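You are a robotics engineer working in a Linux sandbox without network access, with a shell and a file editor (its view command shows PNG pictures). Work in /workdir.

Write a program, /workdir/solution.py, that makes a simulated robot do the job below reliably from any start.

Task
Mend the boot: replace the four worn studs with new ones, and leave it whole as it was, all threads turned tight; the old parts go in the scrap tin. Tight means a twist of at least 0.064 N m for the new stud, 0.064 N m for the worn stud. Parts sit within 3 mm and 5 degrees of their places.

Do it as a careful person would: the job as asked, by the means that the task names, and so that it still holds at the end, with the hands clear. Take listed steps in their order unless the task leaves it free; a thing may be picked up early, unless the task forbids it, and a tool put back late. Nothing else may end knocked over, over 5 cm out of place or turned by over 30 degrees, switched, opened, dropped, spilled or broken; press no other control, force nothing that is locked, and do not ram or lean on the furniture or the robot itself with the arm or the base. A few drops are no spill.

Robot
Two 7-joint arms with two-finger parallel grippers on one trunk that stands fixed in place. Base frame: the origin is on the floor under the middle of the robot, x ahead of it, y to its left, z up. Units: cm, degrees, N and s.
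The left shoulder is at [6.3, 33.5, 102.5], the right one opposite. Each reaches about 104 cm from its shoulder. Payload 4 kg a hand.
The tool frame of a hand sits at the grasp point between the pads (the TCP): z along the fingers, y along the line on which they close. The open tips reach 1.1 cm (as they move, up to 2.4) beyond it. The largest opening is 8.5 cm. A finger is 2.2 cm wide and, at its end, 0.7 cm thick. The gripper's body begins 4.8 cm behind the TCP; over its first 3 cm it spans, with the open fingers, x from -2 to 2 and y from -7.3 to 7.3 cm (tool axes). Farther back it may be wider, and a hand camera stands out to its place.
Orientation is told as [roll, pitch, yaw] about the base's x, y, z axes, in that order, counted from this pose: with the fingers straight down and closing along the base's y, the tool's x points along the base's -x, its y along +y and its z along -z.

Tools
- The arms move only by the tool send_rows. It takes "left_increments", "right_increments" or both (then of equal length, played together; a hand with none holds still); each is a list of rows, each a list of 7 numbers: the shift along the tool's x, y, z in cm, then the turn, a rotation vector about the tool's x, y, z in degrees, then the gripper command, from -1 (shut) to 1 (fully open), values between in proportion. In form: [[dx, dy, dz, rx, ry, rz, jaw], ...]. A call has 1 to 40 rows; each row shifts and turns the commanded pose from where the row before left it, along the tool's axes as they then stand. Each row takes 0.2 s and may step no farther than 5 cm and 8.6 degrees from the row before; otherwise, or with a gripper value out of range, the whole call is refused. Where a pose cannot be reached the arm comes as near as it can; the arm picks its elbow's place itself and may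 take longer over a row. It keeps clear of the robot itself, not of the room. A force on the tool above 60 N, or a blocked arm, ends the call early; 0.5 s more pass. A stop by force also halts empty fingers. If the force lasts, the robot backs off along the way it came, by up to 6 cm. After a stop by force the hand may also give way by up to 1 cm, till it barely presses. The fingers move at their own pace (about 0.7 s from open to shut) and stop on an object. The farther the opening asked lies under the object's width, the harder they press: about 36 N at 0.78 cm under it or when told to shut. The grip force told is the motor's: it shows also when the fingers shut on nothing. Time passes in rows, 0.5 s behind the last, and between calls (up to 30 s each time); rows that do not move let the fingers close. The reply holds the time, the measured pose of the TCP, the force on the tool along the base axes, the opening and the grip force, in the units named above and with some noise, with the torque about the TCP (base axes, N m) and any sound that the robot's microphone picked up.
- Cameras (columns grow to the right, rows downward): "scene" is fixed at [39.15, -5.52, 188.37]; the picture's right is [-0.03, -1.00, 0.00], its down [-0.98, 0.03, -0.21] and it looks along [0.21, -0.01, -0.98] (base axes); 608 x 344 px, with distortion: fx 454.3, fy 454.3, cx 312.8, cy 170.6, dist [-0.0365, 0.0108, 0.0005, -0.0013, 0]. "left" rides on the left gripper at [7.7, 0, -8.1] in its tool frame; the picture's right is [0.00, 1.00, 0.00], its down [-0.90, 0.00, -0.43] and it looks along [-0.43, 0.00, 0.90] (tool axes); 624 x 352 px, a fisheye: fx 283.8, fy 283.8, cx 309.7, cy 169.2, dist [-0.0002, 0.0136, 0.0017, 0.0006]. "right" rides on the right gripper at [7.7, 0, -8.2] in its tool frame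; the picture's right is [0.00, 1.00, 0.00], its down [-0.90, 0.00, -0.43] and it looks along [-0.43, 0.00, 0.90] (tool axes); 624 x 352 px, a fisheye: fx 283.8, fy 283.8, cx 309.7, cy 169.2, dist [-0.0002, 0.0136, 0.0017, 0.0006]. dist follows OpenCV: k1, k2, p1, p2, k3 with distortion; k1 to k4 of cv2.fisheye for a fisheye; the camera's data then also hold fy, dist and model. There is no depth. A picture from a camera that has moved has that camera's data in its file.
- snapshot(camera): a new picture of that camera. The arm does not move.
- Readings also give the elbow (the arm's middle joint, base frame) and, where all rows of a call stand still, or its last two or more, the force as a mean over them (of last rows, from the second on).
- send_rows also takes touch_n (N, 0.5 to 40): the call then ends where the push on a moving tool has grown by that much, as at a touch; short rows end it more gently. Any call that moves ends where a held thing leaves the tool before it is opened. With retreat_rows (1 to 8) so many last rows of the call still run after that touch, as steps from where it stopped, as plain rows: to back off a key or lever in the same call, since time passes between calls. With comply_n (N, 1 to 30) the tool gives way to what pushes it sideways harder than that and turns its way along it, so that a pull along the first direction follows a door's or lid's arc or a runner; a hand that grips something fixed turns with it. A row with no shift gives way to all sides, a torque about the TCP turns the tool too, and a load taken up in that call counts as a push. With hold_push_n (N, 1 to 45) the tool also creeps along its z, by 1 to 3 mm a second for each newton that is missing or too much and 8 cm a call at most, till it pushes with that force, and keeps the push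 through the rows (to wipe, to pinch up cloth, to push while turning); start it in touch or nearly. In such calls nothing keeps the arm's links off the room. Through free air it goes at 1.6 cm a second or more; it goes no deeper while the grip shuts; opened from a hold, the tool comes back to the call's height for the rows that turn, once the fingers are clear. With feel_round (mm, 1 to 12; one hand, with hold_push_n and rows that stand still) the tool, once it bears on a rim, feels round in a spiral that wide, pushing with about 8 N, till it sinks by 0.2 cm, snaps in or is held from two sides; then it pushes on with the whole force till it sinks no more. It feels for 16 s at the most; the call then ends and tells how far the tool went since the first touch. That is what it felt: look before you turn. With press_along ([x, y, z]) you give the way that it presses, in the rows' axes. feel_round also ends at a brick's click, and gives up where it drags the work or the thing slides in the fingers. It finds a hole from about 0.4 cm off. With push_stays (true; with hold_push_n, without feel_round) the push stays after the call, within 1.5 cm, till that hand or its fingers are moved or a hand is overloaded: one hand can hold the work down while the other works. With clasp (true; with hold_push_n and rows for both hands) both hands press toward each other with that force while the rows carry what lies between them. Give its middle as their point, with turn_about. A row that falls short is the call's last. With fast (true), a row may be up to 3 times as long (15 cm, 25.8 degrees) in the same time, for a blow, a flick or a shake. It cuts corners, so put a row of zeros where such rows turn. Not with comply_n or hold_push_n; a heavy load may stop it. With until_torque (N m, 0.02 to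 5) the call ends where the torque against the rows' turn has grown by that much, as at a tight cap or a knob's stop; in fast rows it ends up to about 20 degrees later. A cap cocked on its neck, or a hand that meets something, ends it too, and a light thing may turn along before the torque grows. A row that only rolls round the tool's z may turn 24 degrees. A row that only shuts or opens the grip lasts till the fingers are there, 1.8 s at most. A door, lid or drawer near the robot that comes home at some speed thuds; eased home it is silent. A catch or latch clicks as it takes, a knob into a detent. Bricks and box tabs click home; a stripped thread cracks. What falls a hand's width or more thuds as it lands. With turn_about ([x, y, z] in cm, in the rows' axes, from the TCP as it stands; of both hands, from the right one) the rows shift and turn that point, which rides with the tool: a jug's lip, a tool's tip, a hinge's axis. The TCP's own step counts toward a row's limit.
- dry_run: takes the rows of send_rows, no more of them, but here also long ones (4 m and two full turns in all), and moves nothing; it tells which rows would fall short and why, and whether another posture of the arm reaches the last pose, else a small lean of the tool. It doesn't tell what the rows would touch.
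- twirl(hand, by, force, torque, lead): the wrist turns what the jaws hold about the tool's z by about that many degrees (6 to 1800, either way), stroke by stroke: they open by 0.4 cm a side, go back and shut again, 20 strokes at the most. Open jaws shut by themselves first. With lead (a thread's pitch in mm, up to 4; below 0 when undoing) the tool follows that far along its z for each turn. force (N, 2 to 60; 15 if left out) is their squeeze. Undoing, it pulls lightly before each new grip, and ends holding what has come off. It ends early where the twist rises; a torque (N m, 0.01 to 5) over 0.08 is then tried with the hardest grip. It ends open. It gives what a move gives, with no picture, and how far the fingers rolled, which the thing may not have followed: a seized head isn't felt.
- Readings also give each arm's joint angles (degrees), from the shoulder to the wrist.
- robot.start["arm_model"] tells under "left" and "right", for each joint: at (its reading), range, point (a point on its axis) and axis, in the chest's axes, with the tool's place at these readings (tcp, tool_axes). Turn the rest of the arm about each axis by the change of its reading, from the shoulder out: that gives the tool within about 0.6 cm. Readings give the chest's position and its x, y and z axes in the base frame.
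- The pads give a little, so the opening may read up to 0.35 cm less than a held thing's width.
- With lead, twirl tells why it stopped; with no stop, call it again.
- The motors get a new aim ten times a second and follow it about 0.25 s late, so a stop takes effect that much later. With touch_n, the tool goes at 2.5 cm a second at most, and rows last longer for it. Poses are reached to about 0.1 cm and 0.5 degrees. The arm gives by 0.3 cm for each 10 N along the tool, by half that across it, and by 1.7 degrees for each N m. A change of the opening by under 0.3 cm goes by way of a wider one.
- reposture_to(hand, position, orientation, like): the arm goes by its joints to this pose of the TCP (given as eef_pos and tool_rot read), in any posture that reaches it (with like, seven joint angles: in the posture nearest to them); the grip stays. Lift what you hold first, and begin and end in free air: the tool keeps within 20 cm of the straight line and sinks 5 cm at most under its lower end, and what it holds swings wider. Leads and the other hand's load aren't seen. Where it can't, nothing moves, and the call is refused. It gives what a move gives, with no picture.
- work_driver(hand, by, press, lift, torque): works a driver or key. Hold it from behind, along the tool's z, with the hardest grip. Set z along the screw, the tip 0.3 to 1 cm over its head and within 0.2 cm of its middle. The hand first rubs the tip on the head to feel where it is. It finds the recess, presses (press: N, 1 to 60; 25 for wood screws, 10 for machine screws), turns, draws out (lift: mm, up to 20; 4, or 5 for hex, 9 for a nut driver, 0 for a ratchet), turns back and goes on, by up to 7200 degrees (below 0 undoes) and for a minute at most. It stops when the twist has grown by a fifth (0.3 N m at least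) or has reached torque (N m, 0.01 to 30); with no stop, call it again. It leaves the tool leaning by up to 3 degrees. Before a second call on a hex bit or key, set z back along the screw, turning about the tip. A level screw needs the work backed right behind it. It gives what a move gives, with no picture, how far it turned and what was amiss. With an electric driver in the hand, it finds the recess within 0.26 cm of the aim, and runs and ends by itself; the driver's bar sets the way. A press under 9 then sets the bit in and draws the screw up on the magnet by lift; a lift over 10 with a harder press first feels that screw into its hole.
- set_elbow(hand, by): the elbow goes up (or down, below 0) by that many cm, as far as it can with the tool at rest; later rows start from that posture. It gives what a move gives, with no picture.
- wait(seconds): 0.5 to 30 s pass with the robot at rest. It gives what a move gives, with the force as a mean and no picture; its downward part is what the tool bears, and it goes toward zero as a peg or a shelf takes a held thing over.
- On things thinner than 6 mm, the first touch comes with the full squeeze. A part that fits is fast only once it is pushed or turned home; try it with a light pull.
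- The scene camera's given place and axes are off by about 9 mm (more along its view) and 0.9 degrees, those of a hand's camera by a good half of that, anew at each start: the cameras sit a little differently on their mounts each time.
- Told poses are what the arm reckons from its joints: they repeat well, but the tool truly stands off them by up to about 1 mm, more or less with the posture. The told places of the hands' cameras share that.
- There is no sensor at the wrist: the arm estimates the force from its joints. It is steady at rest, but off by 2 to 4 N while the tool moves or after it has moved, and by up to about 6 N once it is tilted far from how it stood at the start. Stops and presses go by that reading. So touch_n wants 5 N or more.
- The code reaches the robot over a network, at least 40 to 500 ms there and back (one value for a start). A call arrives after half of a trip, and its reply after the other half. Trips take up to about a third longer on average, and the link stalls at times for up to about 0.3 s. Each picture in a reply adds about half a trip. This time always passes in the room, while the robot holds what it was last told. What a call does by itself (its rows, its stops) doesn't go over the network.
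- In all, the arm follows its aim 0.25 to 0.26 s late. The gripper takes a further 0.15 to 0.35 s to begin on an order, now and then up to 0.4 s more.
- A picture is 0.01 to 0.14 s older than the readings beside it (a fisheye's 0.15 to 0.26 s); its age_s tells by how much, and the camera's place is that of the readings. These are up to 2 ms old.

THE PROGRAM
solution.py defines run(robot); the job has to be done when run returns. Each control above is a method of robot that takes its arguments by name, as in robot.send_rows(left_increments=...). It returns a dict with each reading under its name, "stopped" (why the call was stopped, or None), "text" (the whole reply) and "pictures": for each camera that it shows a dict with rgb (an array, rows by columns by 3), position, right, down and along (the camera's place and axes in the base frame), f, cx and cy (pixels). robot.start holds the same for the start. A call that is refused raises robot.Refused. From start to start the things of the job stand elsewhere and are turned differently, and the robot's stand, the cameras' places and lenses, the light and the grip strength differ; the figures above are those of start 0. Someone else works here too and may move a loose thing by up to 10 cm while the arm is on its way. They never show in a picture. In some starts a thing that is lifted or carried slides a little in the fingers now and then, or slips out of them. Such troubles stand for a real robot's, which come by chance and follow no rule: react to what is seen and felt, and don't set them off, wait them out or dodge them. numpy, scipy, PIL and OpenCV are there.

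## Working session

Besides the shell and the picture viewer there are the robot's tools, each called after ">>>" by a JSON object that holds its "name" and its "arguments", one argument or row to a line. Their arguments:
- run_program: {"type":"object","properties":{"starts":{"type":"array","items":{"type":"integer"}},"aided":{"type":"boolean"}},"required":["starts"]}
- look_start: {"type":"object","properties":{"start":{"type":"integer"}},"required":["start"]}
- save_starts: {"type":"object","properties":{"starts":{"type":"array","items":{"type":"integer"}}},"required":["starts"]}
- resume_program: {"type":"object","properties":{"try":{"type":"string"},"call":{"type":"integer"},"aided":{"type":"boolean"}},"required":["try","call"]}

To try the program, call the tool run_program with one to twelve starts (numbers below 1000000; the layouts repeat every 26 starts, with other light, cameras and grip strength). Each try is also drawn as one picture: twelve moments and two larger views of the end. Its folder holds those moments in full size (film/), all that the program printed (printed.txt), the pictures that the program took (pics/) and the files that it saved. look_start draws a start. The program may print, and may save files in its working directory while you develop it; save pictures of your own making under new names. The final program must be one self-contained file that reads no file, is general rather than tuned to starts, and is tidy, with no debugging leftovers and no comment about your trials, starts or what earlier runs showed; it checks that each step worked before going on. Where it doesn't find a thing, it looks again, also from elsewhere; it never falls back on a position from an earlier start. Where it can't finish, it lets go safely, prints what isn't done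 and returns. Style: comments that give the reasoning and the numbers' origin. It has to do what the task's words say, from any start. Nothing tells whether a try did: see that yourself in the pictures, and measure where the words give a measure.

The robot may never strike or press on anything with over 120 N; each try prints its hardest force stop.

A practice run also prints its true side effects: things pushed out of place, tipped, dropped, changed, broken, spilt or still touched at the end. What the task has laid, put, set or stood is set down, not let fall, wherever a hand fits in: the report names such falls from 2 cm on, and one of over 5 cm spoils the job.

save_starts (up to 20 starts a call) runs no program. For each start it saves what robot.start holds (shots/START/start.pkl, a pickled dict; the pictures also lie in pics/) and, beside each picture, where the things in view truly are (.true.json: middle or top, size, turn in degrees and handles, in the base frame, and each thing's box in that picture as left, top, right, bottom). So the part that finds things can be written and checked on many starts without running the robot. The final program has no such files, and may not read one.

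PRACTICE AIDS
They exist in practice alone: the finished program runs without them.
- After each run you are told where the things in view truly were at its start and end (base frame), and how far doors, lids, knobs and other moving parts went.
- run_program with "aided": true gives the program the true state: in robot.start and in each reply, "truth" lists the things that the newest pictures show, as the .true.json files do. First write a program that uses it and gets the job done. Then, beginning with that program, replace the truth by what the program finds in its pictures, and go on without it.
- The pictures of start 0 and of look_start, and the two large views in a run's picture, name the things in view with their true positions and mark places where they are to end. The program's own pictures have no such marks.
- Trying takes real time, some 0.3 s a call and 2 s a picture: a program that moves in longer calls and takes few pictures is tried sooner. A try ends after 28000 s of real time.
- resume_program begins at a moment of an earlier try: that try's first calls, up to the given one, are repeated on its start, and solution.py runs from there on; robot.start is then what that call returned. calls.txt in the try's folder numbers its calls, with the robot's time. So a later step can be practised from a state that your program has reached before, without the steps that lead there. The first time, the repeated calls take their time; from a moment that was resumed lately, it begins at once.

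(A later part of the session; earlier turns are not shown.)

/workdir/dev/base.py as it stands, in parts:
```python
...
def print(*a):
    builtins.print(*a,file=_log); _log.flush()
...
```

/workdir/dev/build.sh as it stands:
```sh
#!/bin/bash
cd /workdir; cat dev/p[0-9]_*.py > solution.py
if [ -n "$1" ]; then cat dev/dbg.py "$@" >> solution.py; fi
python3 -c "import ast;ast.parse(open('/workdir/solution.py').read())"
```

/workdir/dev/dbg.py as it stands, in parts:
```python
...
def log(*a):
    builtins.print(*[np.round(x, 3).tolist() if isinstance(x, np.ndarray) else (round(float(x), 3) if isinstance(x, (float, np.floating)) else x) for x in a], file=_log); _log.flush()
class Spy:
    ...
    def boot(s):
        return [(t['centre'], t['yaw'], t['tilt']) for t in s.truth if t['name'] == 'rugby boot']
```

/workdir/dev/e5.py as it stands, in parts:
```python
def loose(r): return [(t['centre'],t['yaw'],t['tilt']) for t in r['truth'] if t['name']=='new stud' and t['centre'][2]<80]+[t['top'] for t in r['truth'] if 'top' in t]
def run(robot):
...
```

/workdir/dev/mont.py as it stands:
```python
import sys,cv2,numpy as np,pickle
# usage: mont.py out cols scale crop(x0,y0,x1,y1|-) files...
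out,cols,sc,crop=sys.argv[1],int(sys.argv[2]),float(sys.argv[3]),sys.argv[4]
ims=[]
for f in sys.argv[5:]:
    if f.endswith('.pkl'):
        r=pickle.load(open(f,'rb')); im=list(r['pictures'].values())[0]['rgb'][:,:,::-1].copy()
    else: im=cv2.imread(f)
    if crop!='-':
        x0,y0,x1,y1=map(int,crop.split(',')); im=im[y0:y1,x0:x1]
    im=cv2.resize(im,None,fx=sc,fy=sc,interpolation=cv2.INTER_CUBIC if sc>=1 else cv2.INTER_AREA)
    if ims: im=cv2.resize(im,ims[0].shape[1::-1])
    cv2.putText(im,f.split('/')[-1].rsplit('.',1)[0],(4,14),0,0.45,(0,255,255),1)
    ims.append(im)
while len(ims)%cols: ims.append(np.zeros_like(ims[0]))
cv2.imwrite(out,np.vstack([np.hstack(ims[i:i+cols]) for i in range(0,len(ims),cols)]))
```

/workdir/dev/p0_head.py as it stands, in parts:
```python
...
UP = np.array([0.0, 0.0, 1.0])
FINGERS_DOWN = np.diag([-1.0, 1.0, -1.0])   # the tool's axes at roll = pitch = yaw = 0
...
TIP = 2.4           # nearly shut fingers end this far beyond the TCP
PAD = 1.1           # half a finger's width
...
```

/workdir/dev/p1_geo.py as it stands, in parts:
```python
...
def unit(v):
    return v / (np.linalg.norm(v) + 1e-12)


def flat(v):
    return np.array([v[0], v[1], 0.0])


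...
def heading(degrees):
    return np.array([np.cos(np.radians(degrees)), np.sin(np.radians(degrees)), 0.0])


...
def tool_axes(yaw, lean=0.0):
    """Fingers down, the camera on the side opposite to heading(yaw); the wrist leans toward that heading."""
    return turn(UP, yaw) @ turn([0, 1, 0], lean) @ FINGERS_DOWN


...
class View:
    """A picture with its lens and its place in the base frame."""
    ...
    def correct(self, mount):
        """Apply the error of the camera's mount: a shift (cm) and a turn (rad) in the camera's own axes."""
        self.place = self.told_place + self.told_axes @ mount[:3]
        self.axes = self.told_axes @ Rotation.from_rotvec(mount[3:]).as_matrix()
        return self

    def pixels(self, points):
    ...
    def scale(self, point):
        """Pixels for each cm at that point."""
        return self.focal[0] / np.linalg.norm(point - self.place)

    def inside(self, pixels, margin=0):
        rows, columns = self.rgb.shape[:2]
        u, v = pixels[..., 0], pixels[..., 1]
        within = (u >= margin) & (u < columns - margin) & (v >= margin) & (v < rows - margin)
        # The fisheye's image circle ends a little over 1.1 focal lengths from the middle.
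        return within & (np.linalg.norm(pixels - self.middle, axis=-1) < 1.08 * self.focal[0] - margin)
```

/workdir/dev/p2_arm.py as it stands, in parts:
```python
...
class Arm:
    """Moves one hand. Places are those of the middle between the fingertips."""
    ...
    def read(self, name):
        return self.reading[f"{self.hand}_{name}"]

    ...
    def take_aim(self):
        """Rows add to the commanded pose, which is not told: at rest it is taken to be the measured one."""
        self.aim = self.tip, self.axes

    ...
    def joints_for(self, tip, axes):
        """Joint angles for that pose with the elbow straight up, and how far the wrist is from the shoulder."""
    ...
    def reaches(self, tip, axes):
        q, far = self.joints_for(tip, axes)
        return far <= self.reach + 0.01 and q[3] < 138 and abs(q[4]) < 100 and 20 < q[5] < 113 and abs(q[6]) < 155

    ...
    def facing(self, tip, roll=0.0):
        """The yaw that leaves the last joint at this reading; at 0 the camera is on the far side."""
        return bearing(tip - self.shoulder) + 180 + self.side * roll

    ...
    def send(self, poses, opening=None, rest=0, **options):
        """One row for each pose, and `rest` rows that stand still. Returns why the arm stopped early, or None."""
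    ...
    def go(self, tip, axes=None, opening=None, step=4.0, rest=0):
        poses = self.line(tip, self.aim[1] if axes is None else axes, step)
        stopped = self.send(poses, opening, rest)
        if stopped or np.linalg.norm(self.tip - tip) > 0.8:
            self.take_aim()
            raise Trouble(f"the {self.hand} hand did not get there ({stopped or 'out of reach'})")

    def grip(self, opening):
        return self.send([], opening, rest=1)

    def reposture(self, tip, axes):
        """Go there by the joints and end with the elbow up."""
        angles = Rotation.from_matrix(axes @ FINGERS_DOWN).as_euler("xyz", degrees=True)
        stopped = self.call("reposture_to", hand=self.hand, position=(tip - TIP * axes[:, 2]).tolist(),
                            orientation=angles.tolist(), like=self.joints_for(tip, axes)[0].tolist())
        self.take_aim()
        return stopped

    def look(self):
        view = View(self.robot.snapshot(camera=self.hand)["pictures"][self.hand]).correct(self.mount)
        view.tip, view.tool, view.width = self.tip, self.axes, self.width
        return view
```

View /workdir/view/a.png

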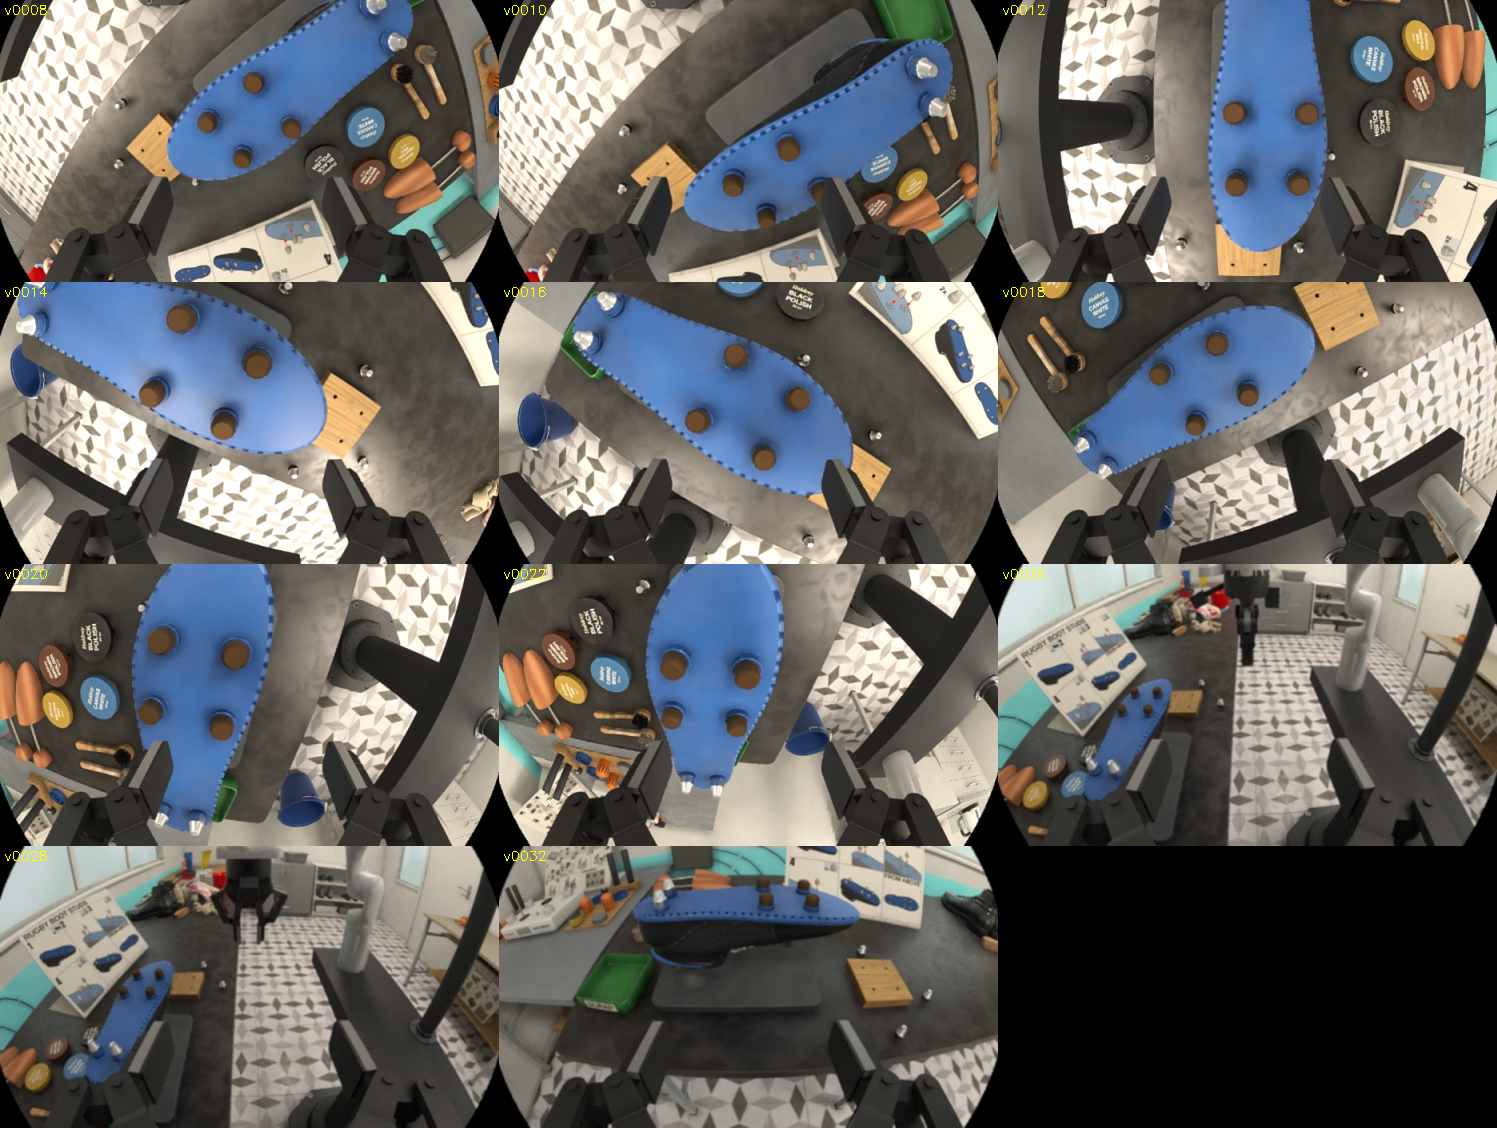

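View /workdir/start0/pics/000_scene.png

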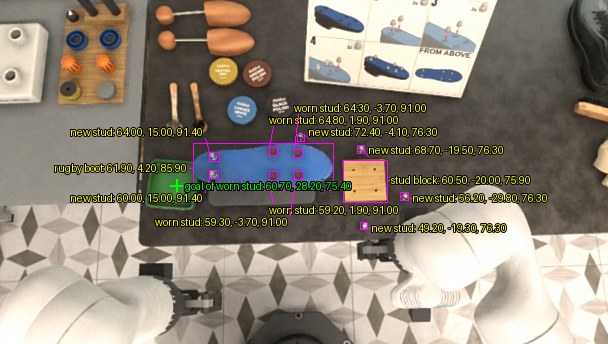

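```bash
cd /workdir; python3 dev/mont.py view/a.png 2 4 240,0,400,140 runs/009_start0/v00{26,28}.pkl;  python3 dev/mont.py view/b.png 1 4 20,40,260,220 runs/009_start0/v0026.pkl; python3 - <<'E'
import cv2,numpy as np
a=cv2.imread('/workdir/view/a.png');b=cv2.imread('/workdir/view/b.png')
b=np.pad(b,((0,0),(0,a.shape[1]-b.shape[1]),(0,0)))
cv2.imwrite('/workdir/view/a.png',np.vstack([a,b]))
E
```

```text
(no output)
```

View /workdir/view/a.png

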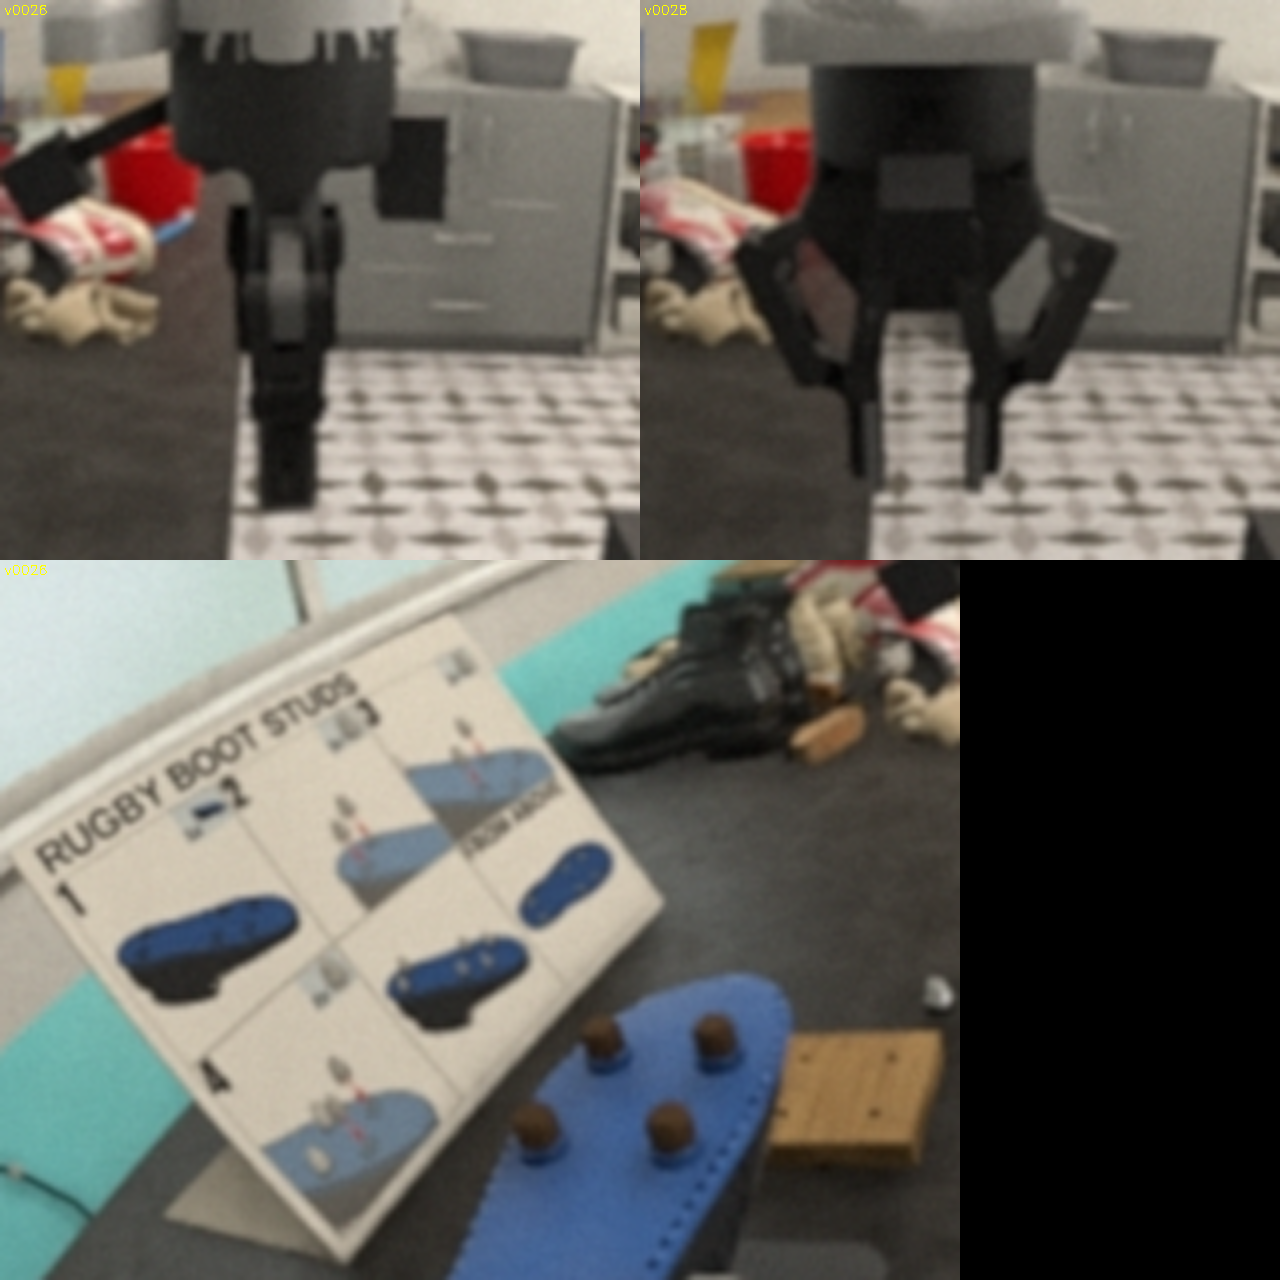

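```bash
cd /workdir
cat > dev/lib.py <<'E'
import pickle,glob,sys,os
_src=''.join(open(f).read() for f in sorted(glob.glob('/workdir/dev/p[0-9]_*.py')))
exec(compile(_src,'solution_parts','exec'))
def load(f):
    d=pickle.load(open(f,'rb')); (h,p),=d['pictures'].items(); v=View(p); rd=d.get('reading')
    if rd and h!='scene':
        v.tool=Rotation.from_euler('xyz',rd[h+'_tool_rot'],degrees=True).as_matrix()@FINGERS_DOWN
        v.tip=np.array(rd[h+'_eef_pos'])+TIP*v.tool[:,2]; v.width=rd[h+'_gripper_width']
    v.truth=d.get('truth',[]); v.hand=h
    return v
np.set_printoptions(precision=3,suppress=True,linewidth=160)
E
cat > dev/cal1.py <<'E'
exec(open('/workdir/dev/lib.py').read())
A=np.linspace(0,2*np.pi,32,endpoint=False); CIR=np.c_[np.cos(A),np.sin(A),0*A]
def sil(v,c,sh):
    P=np.vstack([CIR*r+[0,0,z] for r,z in sh])+c
    uv=v.pixels(P); h=uv[cv2.convexHull(uv.astype(np.float32),returnPoints=False)[:,0]]
    x,y=h.T; x1,y1=np.roll(h,-1,0).T; w=x*y1-x1*y; a=w.sum()/2
    return np.array([((x+x1)*w).sum()/6/a,((y+y1)*w).sum()/6/a,np.sqrt(abs(a)/np.pi)])
SH=[(.9,0),(.9,.8),(.75,1.1)]
for s in [0,16,44]:
    V=[]
    for k,f in enumerate(sorted(glob.glob(f'runs/009_start{s}/v*.pkl'))[:8]):
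        v=load(f)
        if k==0: W=np.array([x['centre'] for x in v.truth if x['name']=='worn stud']); W[:,2]=90.7
        f=v.rgb; g=(f[...,0]-f[...,2])/(f.sum(2)+20)
        n,lab,st,ce=cv2.connectedComponentsWithStats((g>0.0).astype(np.uint8))
        for i,w in enumerate(W):
            e=sil(v,w,SH)
            j=np.argmin(np.linalg.norm(ce-e[:2],axis=1)+1e3*(st[:,4]<80))
            if np.linalg.norm(ce[j]-e[:2])>22 or not .8<np.sqrt(st[j,4]/np.pi)/e[2]<1.2: continue
            m=(lab==j).astype(np.uint8); ring=(cv2.dilate(m,np.ones((11,11)))-cv2.dilate(m,np.ones((7,7))))>0
            if (g[ring]<-0.08).mean()<.97: continue
            a=np.median(g[cv2.erode(m,np.ones((5,5)))>0]); b=np.median(g[ring])
            wt=np.clip(((g-b)/(a-b)-.4)/.2+0,0,1)*cv2.dilate(m,np.ones((7,7))); M=cv2.moments(wt.astype(np.float32))
            V.append((v,i,np.array([M['m10']/M['m00'],M['m01']/M['m00'],np.sqrt(M['m00']/np.pi)]),k))
    def res(x,fz):
        o=[]
        for v,i,m,k in V:
            o.append((sil(v.correct(x[:6]),W[i]+[*x[6+2*i:8+2*i],x[14]*fz],SH)-m)*[1,1,.01])
        return np.concatenate(o+[x[:3]/.5*.5,x[3:6]/.01*.5])
    for fz in (0,1):
        r=least_squares(res,np.zeros(15),args=(fz,),x_scale=[1]*3+[.05]*3+[1]*9)
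        e=r.fun[:-6].reshape(-1,3)
        cov=np.linalg.pinv(r.jac.T@r.jac)*e[:,:2].var()
        print(s,fz,len(V),'rms',e[:,:2].std().round(2),'size',(e[:,2].mean()*100).round(2),'cam',r.x[:3].round(2),np.degrees(r.x[3:6]).round(2),'studs',r.x[6:14].reshape(4,2).mean(0).round(3),'z',r.x[14].round(3),'sd',np.sqrt(np.diag(cov))[[0,1,2,6,7,14]])
    for k in range(8): print('   ',k,e[[q[3]==k for q in V]].mean(0)*[1,1,100],e[[q[3]==k for q in V]].std(0)[:2], sum(q[3]==k for q in V))
    print(r.x[6:14].reshape(4,2)+W[:,:2])
E
python3 dev/cal1.py
```

```text
0 0 25 rms 0.17 size 0.97 cam [ 0.03  0.01 -0.24] [ 0.24 -0.06  0.01] studs [ 0.14  -0.022] z 0.0 sd [0.021 0.02  0.02  0.005 0.006 0.   ]
0 1 25 rms 0.16 size 0.99 cam [ 0.03  0.02 -0.24] [ 0.25 -0.07 -0.01] studs [ 0.136 -0.025] z 0.025 sd [0.02  0.019 0.019 0.005 0.006 0.012]
    0 [-0.024  0.073  0.987] [0.064 0.14 ] 3
    1 [-0.077 -0.146  0.973] [0.057 0.159] 2
    2 [ 0.095 -0.04   1.047] [0.031 0.118] 4
    3 [-0.134 -0.006  1.106] [0.101 0.119] 3
    4 [0.051 0.095 1.033] [0.044 0.033] 4
    5 [-0.08  -0.193  1.   ] [0.017 0.084] 3
    6 [ 0.267 -0.034  0.869] [0.15  0.088] 3
    7 [-0.177  0.172  0.867] [0.101 0.25 ] 3
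[[59.33   1.891]
 [64.951  1.873]
 [59.415 -3.729]
 [64.449 -3.733]]
16 0 26 rms 0.18 size 0.98 cam [-0.33  0.58 -0.13] [-0.1   0.22 -0.15] studs [-0.009  0.097] z 0.0 sd [0.021 0.02  0.021 0.005 0.006 0.   ]
16 1 26 rms 0.15 size 1.01 cam [-0.33  0.6  -0.14] [-0.09  0.21 -0.17] studs [-0.015  0.092] z 0.045 sd [0.018 0.018 0.018 0.005 0.005 0.011]
    0 [-0.013  0.034  0.967] [0.073 0.145] 3
    1 [-0.05  -0.114  1.053] [0.037 0.172] 2
    2 [0.23  0.117 1.055] [0.07  0.123] 4
    3 [-0.056  0.191  1.021] [0.151 0.078] 2
    4 [-0.225 -0.081  1.058] [0.065 0.069] 4
    5 [-0.037 -0.052  0.961] [0.083 0.083] 4
    6 [ 0.069 -0.059  0.971] [0.051 0.104] 4
    7 [0.041 0.021 0.99 ] [0.057 0.198] 3
[[59.182 -3.003]
 [64.795 -3.014]
 [59.272 -8.607]
 [64.289 -8.609]]
44 0 28 rms 0.16 size 1.05 cam [-0.2  -0.53 -0.51] [ 0.17 -0.   -0.28] studs [ 0.011 -0.084] z 0.0 sd [0.021 0.018 0.015 0.004 0.004 0.   ]
44 1 28 rms 0.16 size 1.05 cam [-0.19 -0.54 -0.51] [ 0.16 -0.03 -0.28] studs [ 0.014 -0.085] z -0.013 sd [0.022 0.02  0.015 0.004 0.004 0.012]
    0 [-0.063  0.251  0.921] [0.039 0.154] 3
    1 [0.034 0.058 0.941] [0.054 0.16 ] 2
    2 [0.117 0.01  0.966] [0.098 0.087] 4
    3 [ 0.016 -0.123  1.041] [0.1   0.105] 4
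    4 [0.099 0.019 1.052] [0.139 0.106] 4
    5 [-0.051 -0.207  1.148] [0.099 0.117] 4
    6 [-0.018  0.081  1.102] [0.054 0.228] 4
    7 [-0.18  -0.007  1.141] [0.147 0.063] 3
[[44.041 39.574]
 [48.008 43.567]
 [48.079 35.678]
 [51.628 39.239]]
```

```bash
cd /workdir
cat > dev/crops.py <<'E'
exec(open('/workdir/dev/lib.py').read())
ims=[]
for s in [1,2,3,4,6,7,8,12,14,16,19,22]:
    row=[]
    for f in sorted(glob.glob(f'runs/008_start{s}/s*_8[15].pkl')):
        v=load(f)
        S=[t for t in v.truth if t['name']=='new stud' and t['centre'][2]<80]
        S.sort(key=lambda t:(t['tilt']<20,np.linalg.norm(np.array(t['centre'])-v.tip)))
        if not S: continue
        t=S[0]; u=v.pixels(np.array(t['centre']))
        im=cv2.getRectSubPix(v.rgb,(56,56),tuple(map(float,u)))
        im=cv2.resize(im,None,fx=3,fy=3,interpolation=cv2.INTER_CUBIC).clip(0,255).astype(np.uint8)[...,::-1].copy()
        cv2.putText(im,f"{s} {f.split('/')[-1][:-4]} {t['tilt']}",(2,12),0,.4,(0,255,255),1); row.append(im)
    row=(row+[np.zeros_like(row[0])]*8)[:8]
    ims.append(np.hstack(row))
cv2.imwrite('view/a.png',np.vstack([ims[i] for i in (0,2,4,5,7,8,10)]))
E
python3 dev/crops.py
```

```text
Traceback (most recent call last):
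  File "/workdir/dev/crops.py", line 14, in <module>
    row=(row+[np.zeros_like(row[0])]*8)[:8]
                            ~~~^^^
IndexError: list index out of range
```

View /workdir/view/a.png

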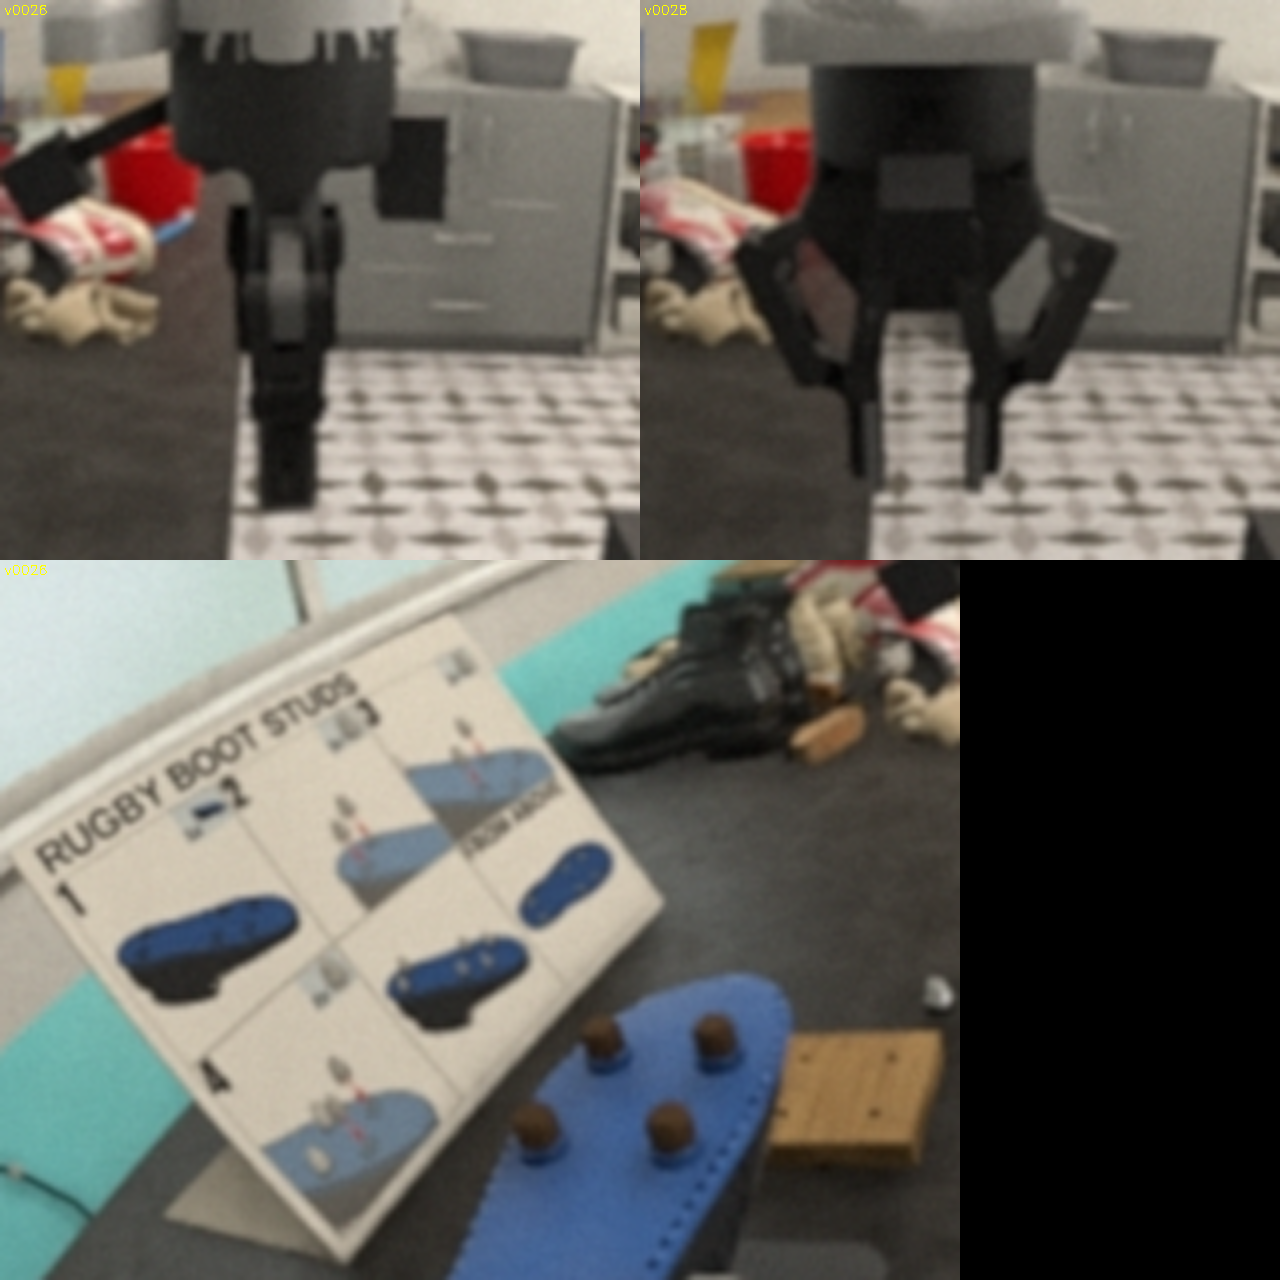

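```bash
cd /workdir; sed -i 's/    row=(row+\[np.zeros_like(row\[0\])\]\*8)\[:8\]/    row=(row+[np.zeros((168,168,3),np.uint8)]*8)[:8]/' dev/crops.py; python3 dev/crops.py && echo ok
```

```text
ok
```

View /workdir/view/a.png

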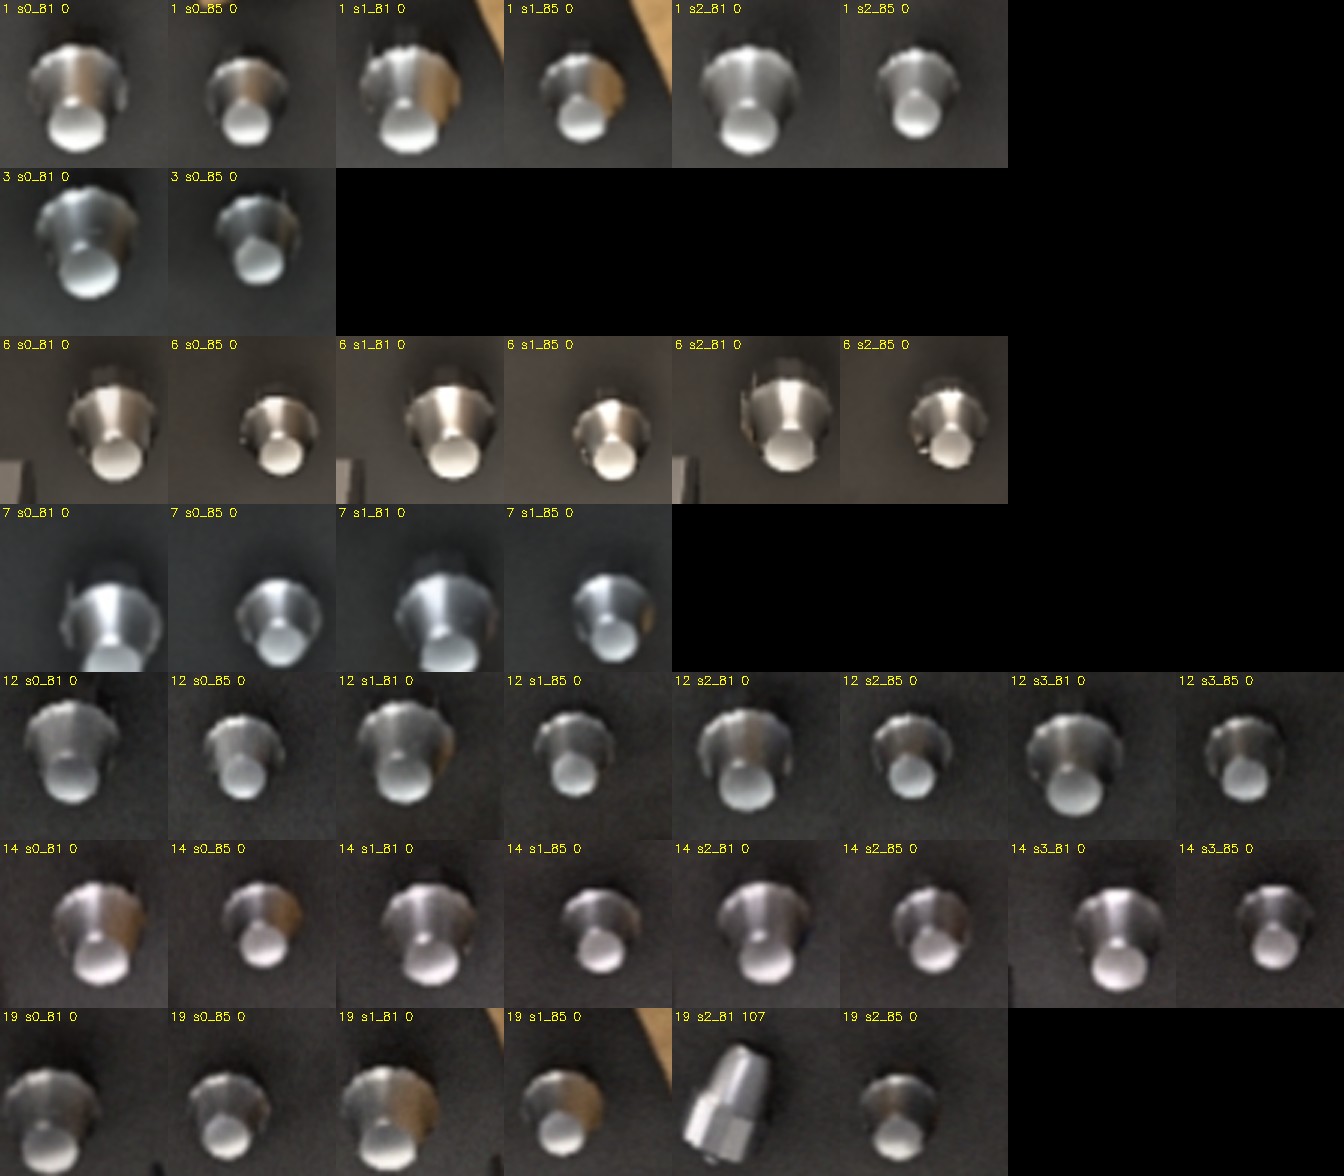

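```bash
cd /workdir; cat > dev/lay.py <<'E'
exec(open('/workdir/dev/lib.py').read())
import json
class R: pass
for s in range(26):
    r=R(); r.start=pickle.load(open(f'shots/{s}/start.pkl','rb'))
    T={}
    for f in glob.glob(f'shots/{s}/pics/*.true.json'):
        d=json.load(open(f)); d=d if isinstance(d,list) else d.get('things',d)
        for t in d: T[(t['name'],tuple(t.get('centre',t.get('top',t.get('middle',[0])))))]=t
    A={h:Arm(r,h) for h in ('left','right')}
    def short(h,p): return A[h].joints_for(np.array(p),FINGERS_DOWN)[1]-A[h].reach
    W=[k[1] for k in T if k[0]=='worn stud']; N=[k[1] for k in T if k[0]=='new stud' and k[1][2]<80]; tin=[k[1] for k in T if k[0]=='scrap tin']
    b=[k[1] for k in T if k[0]=='rugby boot']
    print(s,r.start['right_eef_pos'][0],np.round(r.start['chest position'],0),'boot',b[0][:2] if b else '',*[f"| {h[0]} W{max([short(h,[*w[:2],90.9]) for w in W]+[-99]):.1f} T{max([short(h,[*w[:2],76]) for w in tin]+[-99]):.1f} N{[round(short(h,[*w[:2],75.5])) for w in N]}" for h in A])
E
python3 dev/lay.py
```

```text
0 41.29 [  0.   0. 102.] boot (61.9, 4.2) | l W0.0 T-16.9 N[8, 4, 10, -4] | r W-0.5 T10.1 N[-22, 0, -8, -26]
1 39.32 [  0.   0. 102.] boot (66.9, -5.8) | l W9.4 T-12.4 N[24, 18, 4, 12] | r W-0.4 T5.1 N[-5, -16, -23, -6]
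2 42.33 [ -0.   0. 102.] boot (66.9, -0.8) | l W6.7 T-9.3 N[0, 12, 3, 12] | r W1.5 T11.4 N[-16, -21, -23, -4]
3 34.76 [  0.  -0. 102.] boot (66.9, -10.8) | l W12.3 T-10.2 N[25, 16, 27, 19] | r W-1.9 T3.6 N[-15, 1, 0, -3]
4 37.46 [  0.  -0. 102.] boot  | l W12.3 T-7.7 N[-9, 14, 11, 28] | r W-1.9 T5.5 N[-16, -21, -21, -2]
5 43.7 [ -0.  -0. 102.] boot (56.9, 9.2) | l W-6.5 T-22.7 N[-27, -4, 2, 5] | r W-1.8 T9.7 N[-9, -11, -3, -24]
6 41.64 [ -0.  -0. 102.] boot (61.9, -0.8) | l W2.7 T-16.6 N[21, 19, -3, 13] | r W-2.7 T7.1 N[-10, -8, -26, -3]
7 37.56 [ -0.  -0. 102.] boot (37.3, 50.3) | l W-26.0 T-37.0 N[-16, -32, -23, -46] | r W21.1 T27.0 N[23, 0, 24, 10]
8 31.81 [  0.  -0. 102.] boot (66.9, -5.8) | l W9.4 T-8.9 N[27, 21, 13, -5] | r W-0.4 T8.2 N[-1, 1, -4, -21]
9 38.75 [ -0.   0. 102.] boot (61.9, -5.8) | l W5.6 T-17.9 N[4, 0, 21, 10] | r W-4.8 T1.3 N[-27, -24, -9, -27]
10 33.72 [ -0.   0. 102.] boot (61.9, 4.2) | l W0.0 T-16.4 N[4, 8, -3, -9] | r W-0.5 T10.0 N[-5, -5, -17, -25]
11 43.6 [  0.   0. 102.] boot (61.9, 9.2) | l W-2.4 T-13.8 N[13, 8, 4, -11] | r W2.1 T16.4 N[-5, -5, -1, -20]
12 34.71 [ -0.  -0. 102.] boot (61.9, -10.8) | l W8.7 T-13.9 N[3, 11, 28, 25] | r W-6.4 T-1.2 N[-29, -26, -8, -6]
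13 43.56 [  0.   0. 102.] boot (56.9, 4.2) | l W-3.9 T-19.9 N[-27, -2, 9, 7] | r W-4.5 T7.9 N[-14, -4, -20, -25]
14 36.07 [ -0.   0. 102.] boot (56.9, -5.8) | l W1.9 T-23.2 N[15, 13, 20, 12] | r W-9.0 T-2.0 N[-21, -29, -19, -7]
15 36.78 [  0.   0. 102.] boot (61.9, -5.8) | l W5.6 T-20.4 N[6, -17, 19, 23] | r W-4.8 T-0.2 N[-29, -16, -20, -13]
16 38.3 [  0.  -0. 102.] boot (61.9, -0.8) | l W2.7 T-11.6 N[18, -17, 12, 16] | r W-2.7 T9.4 N[-10, -17, -19, -6]
17 38.32 [ -0.  -0. 102.] boot  | l W9.4 T-7.7 N[17, 6, -4, 23] | r W-0.3 T8.5 N[-3, -23, -20, -3]
18 37.36 [ -0.  -0. 102.] boot (44.3, 43.3) | l W-21.3 T-36.2 N[-17, -35, -20, -14] | r W17.8 T24.0 N[21, 1, 23, 22]
19 38.65 [  0.   0. 102.] boot (61.9, -5.8) | l W5.6 T-10.9 N[20, 17, 17, 1] | r W-4.8 T6.5 N[-19, -18, -4, -22]
20 37.3 [ -0.  -0. 102.] boot (61.9, -5.8) | l W5.6 T-12.9 N[20, 17, 24, 8] | r W-4.7 T4.7 N[-10, -20, -10, -28]
21 41.14 [ -0.  -0. 102.] boot (66.9, -0.8) | l W6.6 T-14.7 N[-12, 18, 18, 10] | r W1.5 T6.9 N[-13, 3, -15, -23]
22 45.28 [  0.   0. 102.] boot (61.9, -10.8) | l W8.7 T-16.4 N[-4, 22, 6, 11] | r W-6.5 T-2.2 N[-24, -18, -25, -2]
23 42.43 [ -0.   0. 102.] boot (61.9, 9.2) | l W-2.4 T-19.9 N[7, -9, 9] | r W2.1 T11.7 N[-15, -20, -2]
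24 37.02 [ -0.  -0. 102.] boot (51.4, 43.3) | l W-14.8 T-36.2 N[-11, -9, -2, 3] | r W21.4 T22.1 N[26, 20, 13, 20]
25 36.8 [  0.   0. 102.] boot (56.9, 4.2) | l W-4.0 T-25.1 N[3, 10, -25, -2] | r W-4.5 T5.0 N[-4, -11, -11, -32]
```

```bash
cd /workdir; python3 - <<'E'
import re
s=open('dev/p2_arm.py').read()
s=s.replace('''    def grip(self, opening):''','''    def settle(self, tip, axes=None, opening=None, step=4.0):
        """Go there, and take out what the pose that is then measured is off by."""
        axes = self.aim[1] if axes is None else axes
        self.go(tip, axes, opening, step, rest=2)
        for _ in range(2):
            self.take_aim()
            if np.linalg.norm(self.tip - tip) < 0.03 and Rotation.from_matrix(self.axes.T @ axes).magnitude() < 0.004:
                break
            self.send([(tip, axes)], rest=2)

    def grip(self, opening):''')
open('dev/p2_arm.py','w').write(s)
E
cat > dev/p3_see.py <<'E'
# ---------------------------------------------------------------- seeing the boot

RING = np.array([heading(a) for a in range(0, 360, 10)])
WORN = [(0.85, 0.0), (0.85, 0.8), (0.7, 1.07)]     # a worn stud's outline as (radius, height over its seat)


def warmth(rgb):
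    """About -0.3 on the blue sole, 0 on grey and steel, +0.25 on brown, whatever the light."""
    return (rgb[..., 0] - rgb[..., 2]) / (rgb.sum(-1) + 20)


def outline_middle(view, seat, profile):
    """The middle (u, v) and the mean radius of the patch that a turned shape covers in the picture."""
    uv = view.pixels(np.vstack([RING * r + z * UP for r, z in profile]) + seat)
    x, y = uv[cv2.convexHull(uv.astype(np.float32), returnPoints=False)[:, 0]].T
    x1, y1 = np.roll(x, -1), np.roll(y, -1)
    cross = x * y1 - x1 * y
    return np.array([(x + x1) @ cross / (3 * cross.sum()), (y + y1) @ cross / (3 * cross.sum()),
                     np.sqrt(abs(cross.sum()) / 2 / np.pi)])


def brown_spots(view):
    """Middle and mean radius of each brown patch that has blue all round it."""
    warm = warmth(view.rgb)
    count, labels, stats, _ = cv2.connectedComponentsWithStats((warm > 0).astype(np.uint8))
    spots = []
    for i in np.flatnonzero((stats[:, 4] > 40) & (stats[:, 4] < 3000)):
        patch = (labels == i).astype(np.uint8)
        near, core = cv2.dilate(patch, np.ones((7, 7))), cv2.erode(patch, np.ones((5, 5))) > 0
        round_it = warm[cv2.dilate(patch, np.ones((11, 11))) > near]
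        if not core.any() or np.mean(round_it < -0.08) < 0.97 or np.median(warm[core]) < 0.08:
            continue
        share = (warm - np.median(round_it)) / (np.median(warm[core]) - np.median(round_it))
        m = cv2.moments((np.clip((share - 0.4) / 0.2, 0, 1) * near).astype(np.float32))
        spot = np.array([m["m10"] / m["m00"], m["m01"] / m["m00"], np.sqrt(m["m00"] / np.pi)])
        if view.inside(spot[:2], spot[2] + 4):
            spots.append(spot)
    return spots


def calibrate(views, seats):
    """Fit the camera's mount and the worn studs' seats to pictures from several poses.

    Returns the mount, the seats and the mean miss in pixels.
    """
    sightings = []
    for view in views:
        spots = brown_spots(view)
        for i, seat in enumerate(seats):
            due = outline_middle(view, seat, WORN)
            sightings += [(view, i, spot) for spot in spots
                          if np.linalg.norm(spot[:2] - due[:2]) < 2.2 * view.scale(seat) and 0.7 < spot[2] / due[2] < 1.3]

    def moved(x):
        return seats + np.column_stack([x[7:].reshape(-1, 2), np.full(len(seats), x[6])])

    def misses(x):
        at = moved(x)
        seen = [outline_middle(view.correct(x[:6]), at[i], WORN)[:2] - spot[:2] for view, i, spot in sightings]
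        # The mount is off by about 0.5 cm and 0.01 rad, against 0.25 px of noise in a spot's middle.
        return np.concatenate(seen + [x[:3] * 0.5, x[3:6] * 25, x[6:] * 0.02])

    fit = least_squares(misses, np.zeros(7 + 2 * len(seats)), loss="soft_l1", f_scale=0.5,
                        x_scale=[1] * 3 + [0.05] * 3 + [1] * (1 + 2 * len(seats)))
    enough = min(sum(i == k for _, i, _ in sightings) for k in range(len(seats))) >= 3
    return fit.x[:6], moved(fit.x), np.abs(fit.fun[:2 * len(sightings)]).mean() if enough else np.inf


E
cat > dev/e7.py <<'E'
def prep(robot):
    arms={h:Arm(robot,h) for h in ('left','right')}
    T=robot.start['truth']
    worn=np.array([t['centre'] for t in T if t['name']=='worn stud']); worn[:,2]=90.7; c=worn.mean(0)
    for a in arms.values():
        p=a.shoulder+[28,-a.side*4,8]; a.reposture(p,tool_axes(a.facing(p,110)))
    a=arms['right' if c[1]<20 else 'left']
    out=unit(flat(c-a.shoulder)); acr=np.cross(UP,out); V=[]
    for roll,lean,d,z in [(110,0,(-4,3),7),(60,20,(-3,0),5),(0,0,(-4,-3),4),(0,25,(-3,0),4),(-60,0,(-5,0),8),(-110,-20,(-4,0),5)]:
        p=c+d[0]*out+d[1]*acr+z*UP
        a.go(p,tool_axes(a.facing(p,roll),lean),rest=2); V.append(a.look())
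    a.mount,seats,miss=calibrate(V,worn); log('cal',a.mount,miss,seats)
    return a,seats,(seats-worn).mean(0)
def spin(a,tip,y0,y1,lean,rise,rate):
    n=int(np.ceil(abs(y1-y0)/(rate if lean==0 else 8.4)))
    return [(tip+rise*t*UP,tool_axes(y0+t*(y1-y0),lean)) for t in np.linspace(0,1,n+1)[1:]]
def run(robot):
    key=robot.start['right_eef_pos'][0]
    half,rate,lean,off,tilt={41.29:(120,23.9,0,0,0),38.75:(120,12,0,.1,0),42.33:(65,0,8,0,0),36.07:(140,23.9,0,.2,0),36.78:(120,23.9,0,0,6),38.3:(120,23.9,0,.3,0)}[key]
    robot=Spy(robot); a,seats,dl=prep(robot)
    s=seats[np.argmax(np.linalg.norm(seats-a.shoulder,axis=1))]; f=a.facing(s)
    def tell(m):
        a.look(); log('  ==',m,robot.near(s),robot.boot())
    # undoing turns the stud anticlockwise as seen from above
    tip=s+(0.15+PAD*np.sin(np.radians(lean)))*UP
    a.go(tip+4*UP,tool_axes(f-half,lean),opening=2.8); a.settle(tip+1.5*UP); a.settle(tip); tell('at')
    done=0
    while done<2100:
        a.grip(1.2)
        rise=.08*2*half/360
        a.send(spin(a,tip,f-half,f+half,lean,rise,rate),rest=1); tip=tip+rise*UP; done+=2*half
        tell(done)
        if done>1650:
            a.send([(tip+.3*UP,a.aim[1])],rest=2); tell('pull'); 
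            if done>=2100: break
            a.send([(tip,a.aim[1])],rest=1)
        a.grip(2.6)
        a.send(spin(a,tip,f+half,f-half,lean,0,rate),rest=1)
        if done>1650: tell('back')
    a.go(tip+4*UP,step=1,rest=2); tell('lifted')
    N=[np.array(t['centre']) for t in robot.start['truth'] if t['name']=='new stud' and t['centre'][2]<80]
    b=np.array(robot.boot()[0][0]); N=[n for n in N if abs(n[1]-b[1])>26 and a.reaches(n,tool_axes(a.facing(n)))]
    n=N[0]+dl; n[2]=75+dl[2]
    blk=np.array([t['centre'] for t in robot.start['truth'] if t['name']=='stud block'][0]); p=blk+[0,-2,0]; p[2]=76.8+.7
    a.go(np.array([*p[:2],97]),tool_axes(a.facing(p))); a.go(p+UP); a.go(p); a.grip(3.0); a.go(p+8*UP,rest=2); a.look()
    a.go(n+12*UP,tool_axes(a.facing(n)),rest=2); a.look(); a.settle(n+3.5*UP); a.look(); a.settle(n+.75*UP); a.look(); a.grip(1.2); a.go(n+4*UP,rest=2); a.look(); log('held',robot.near(a.tip))
    a.go(np.array([*n[:2],97]),rest=2); a.look()
    a.go(s+5*UP,tool_axes(f+half,lean*0+tilt) if not lean else tool_axes(f,3),rest=2); tell('over')
E
dev/build.sh dev/e7.py
```

```text
(no output)
```

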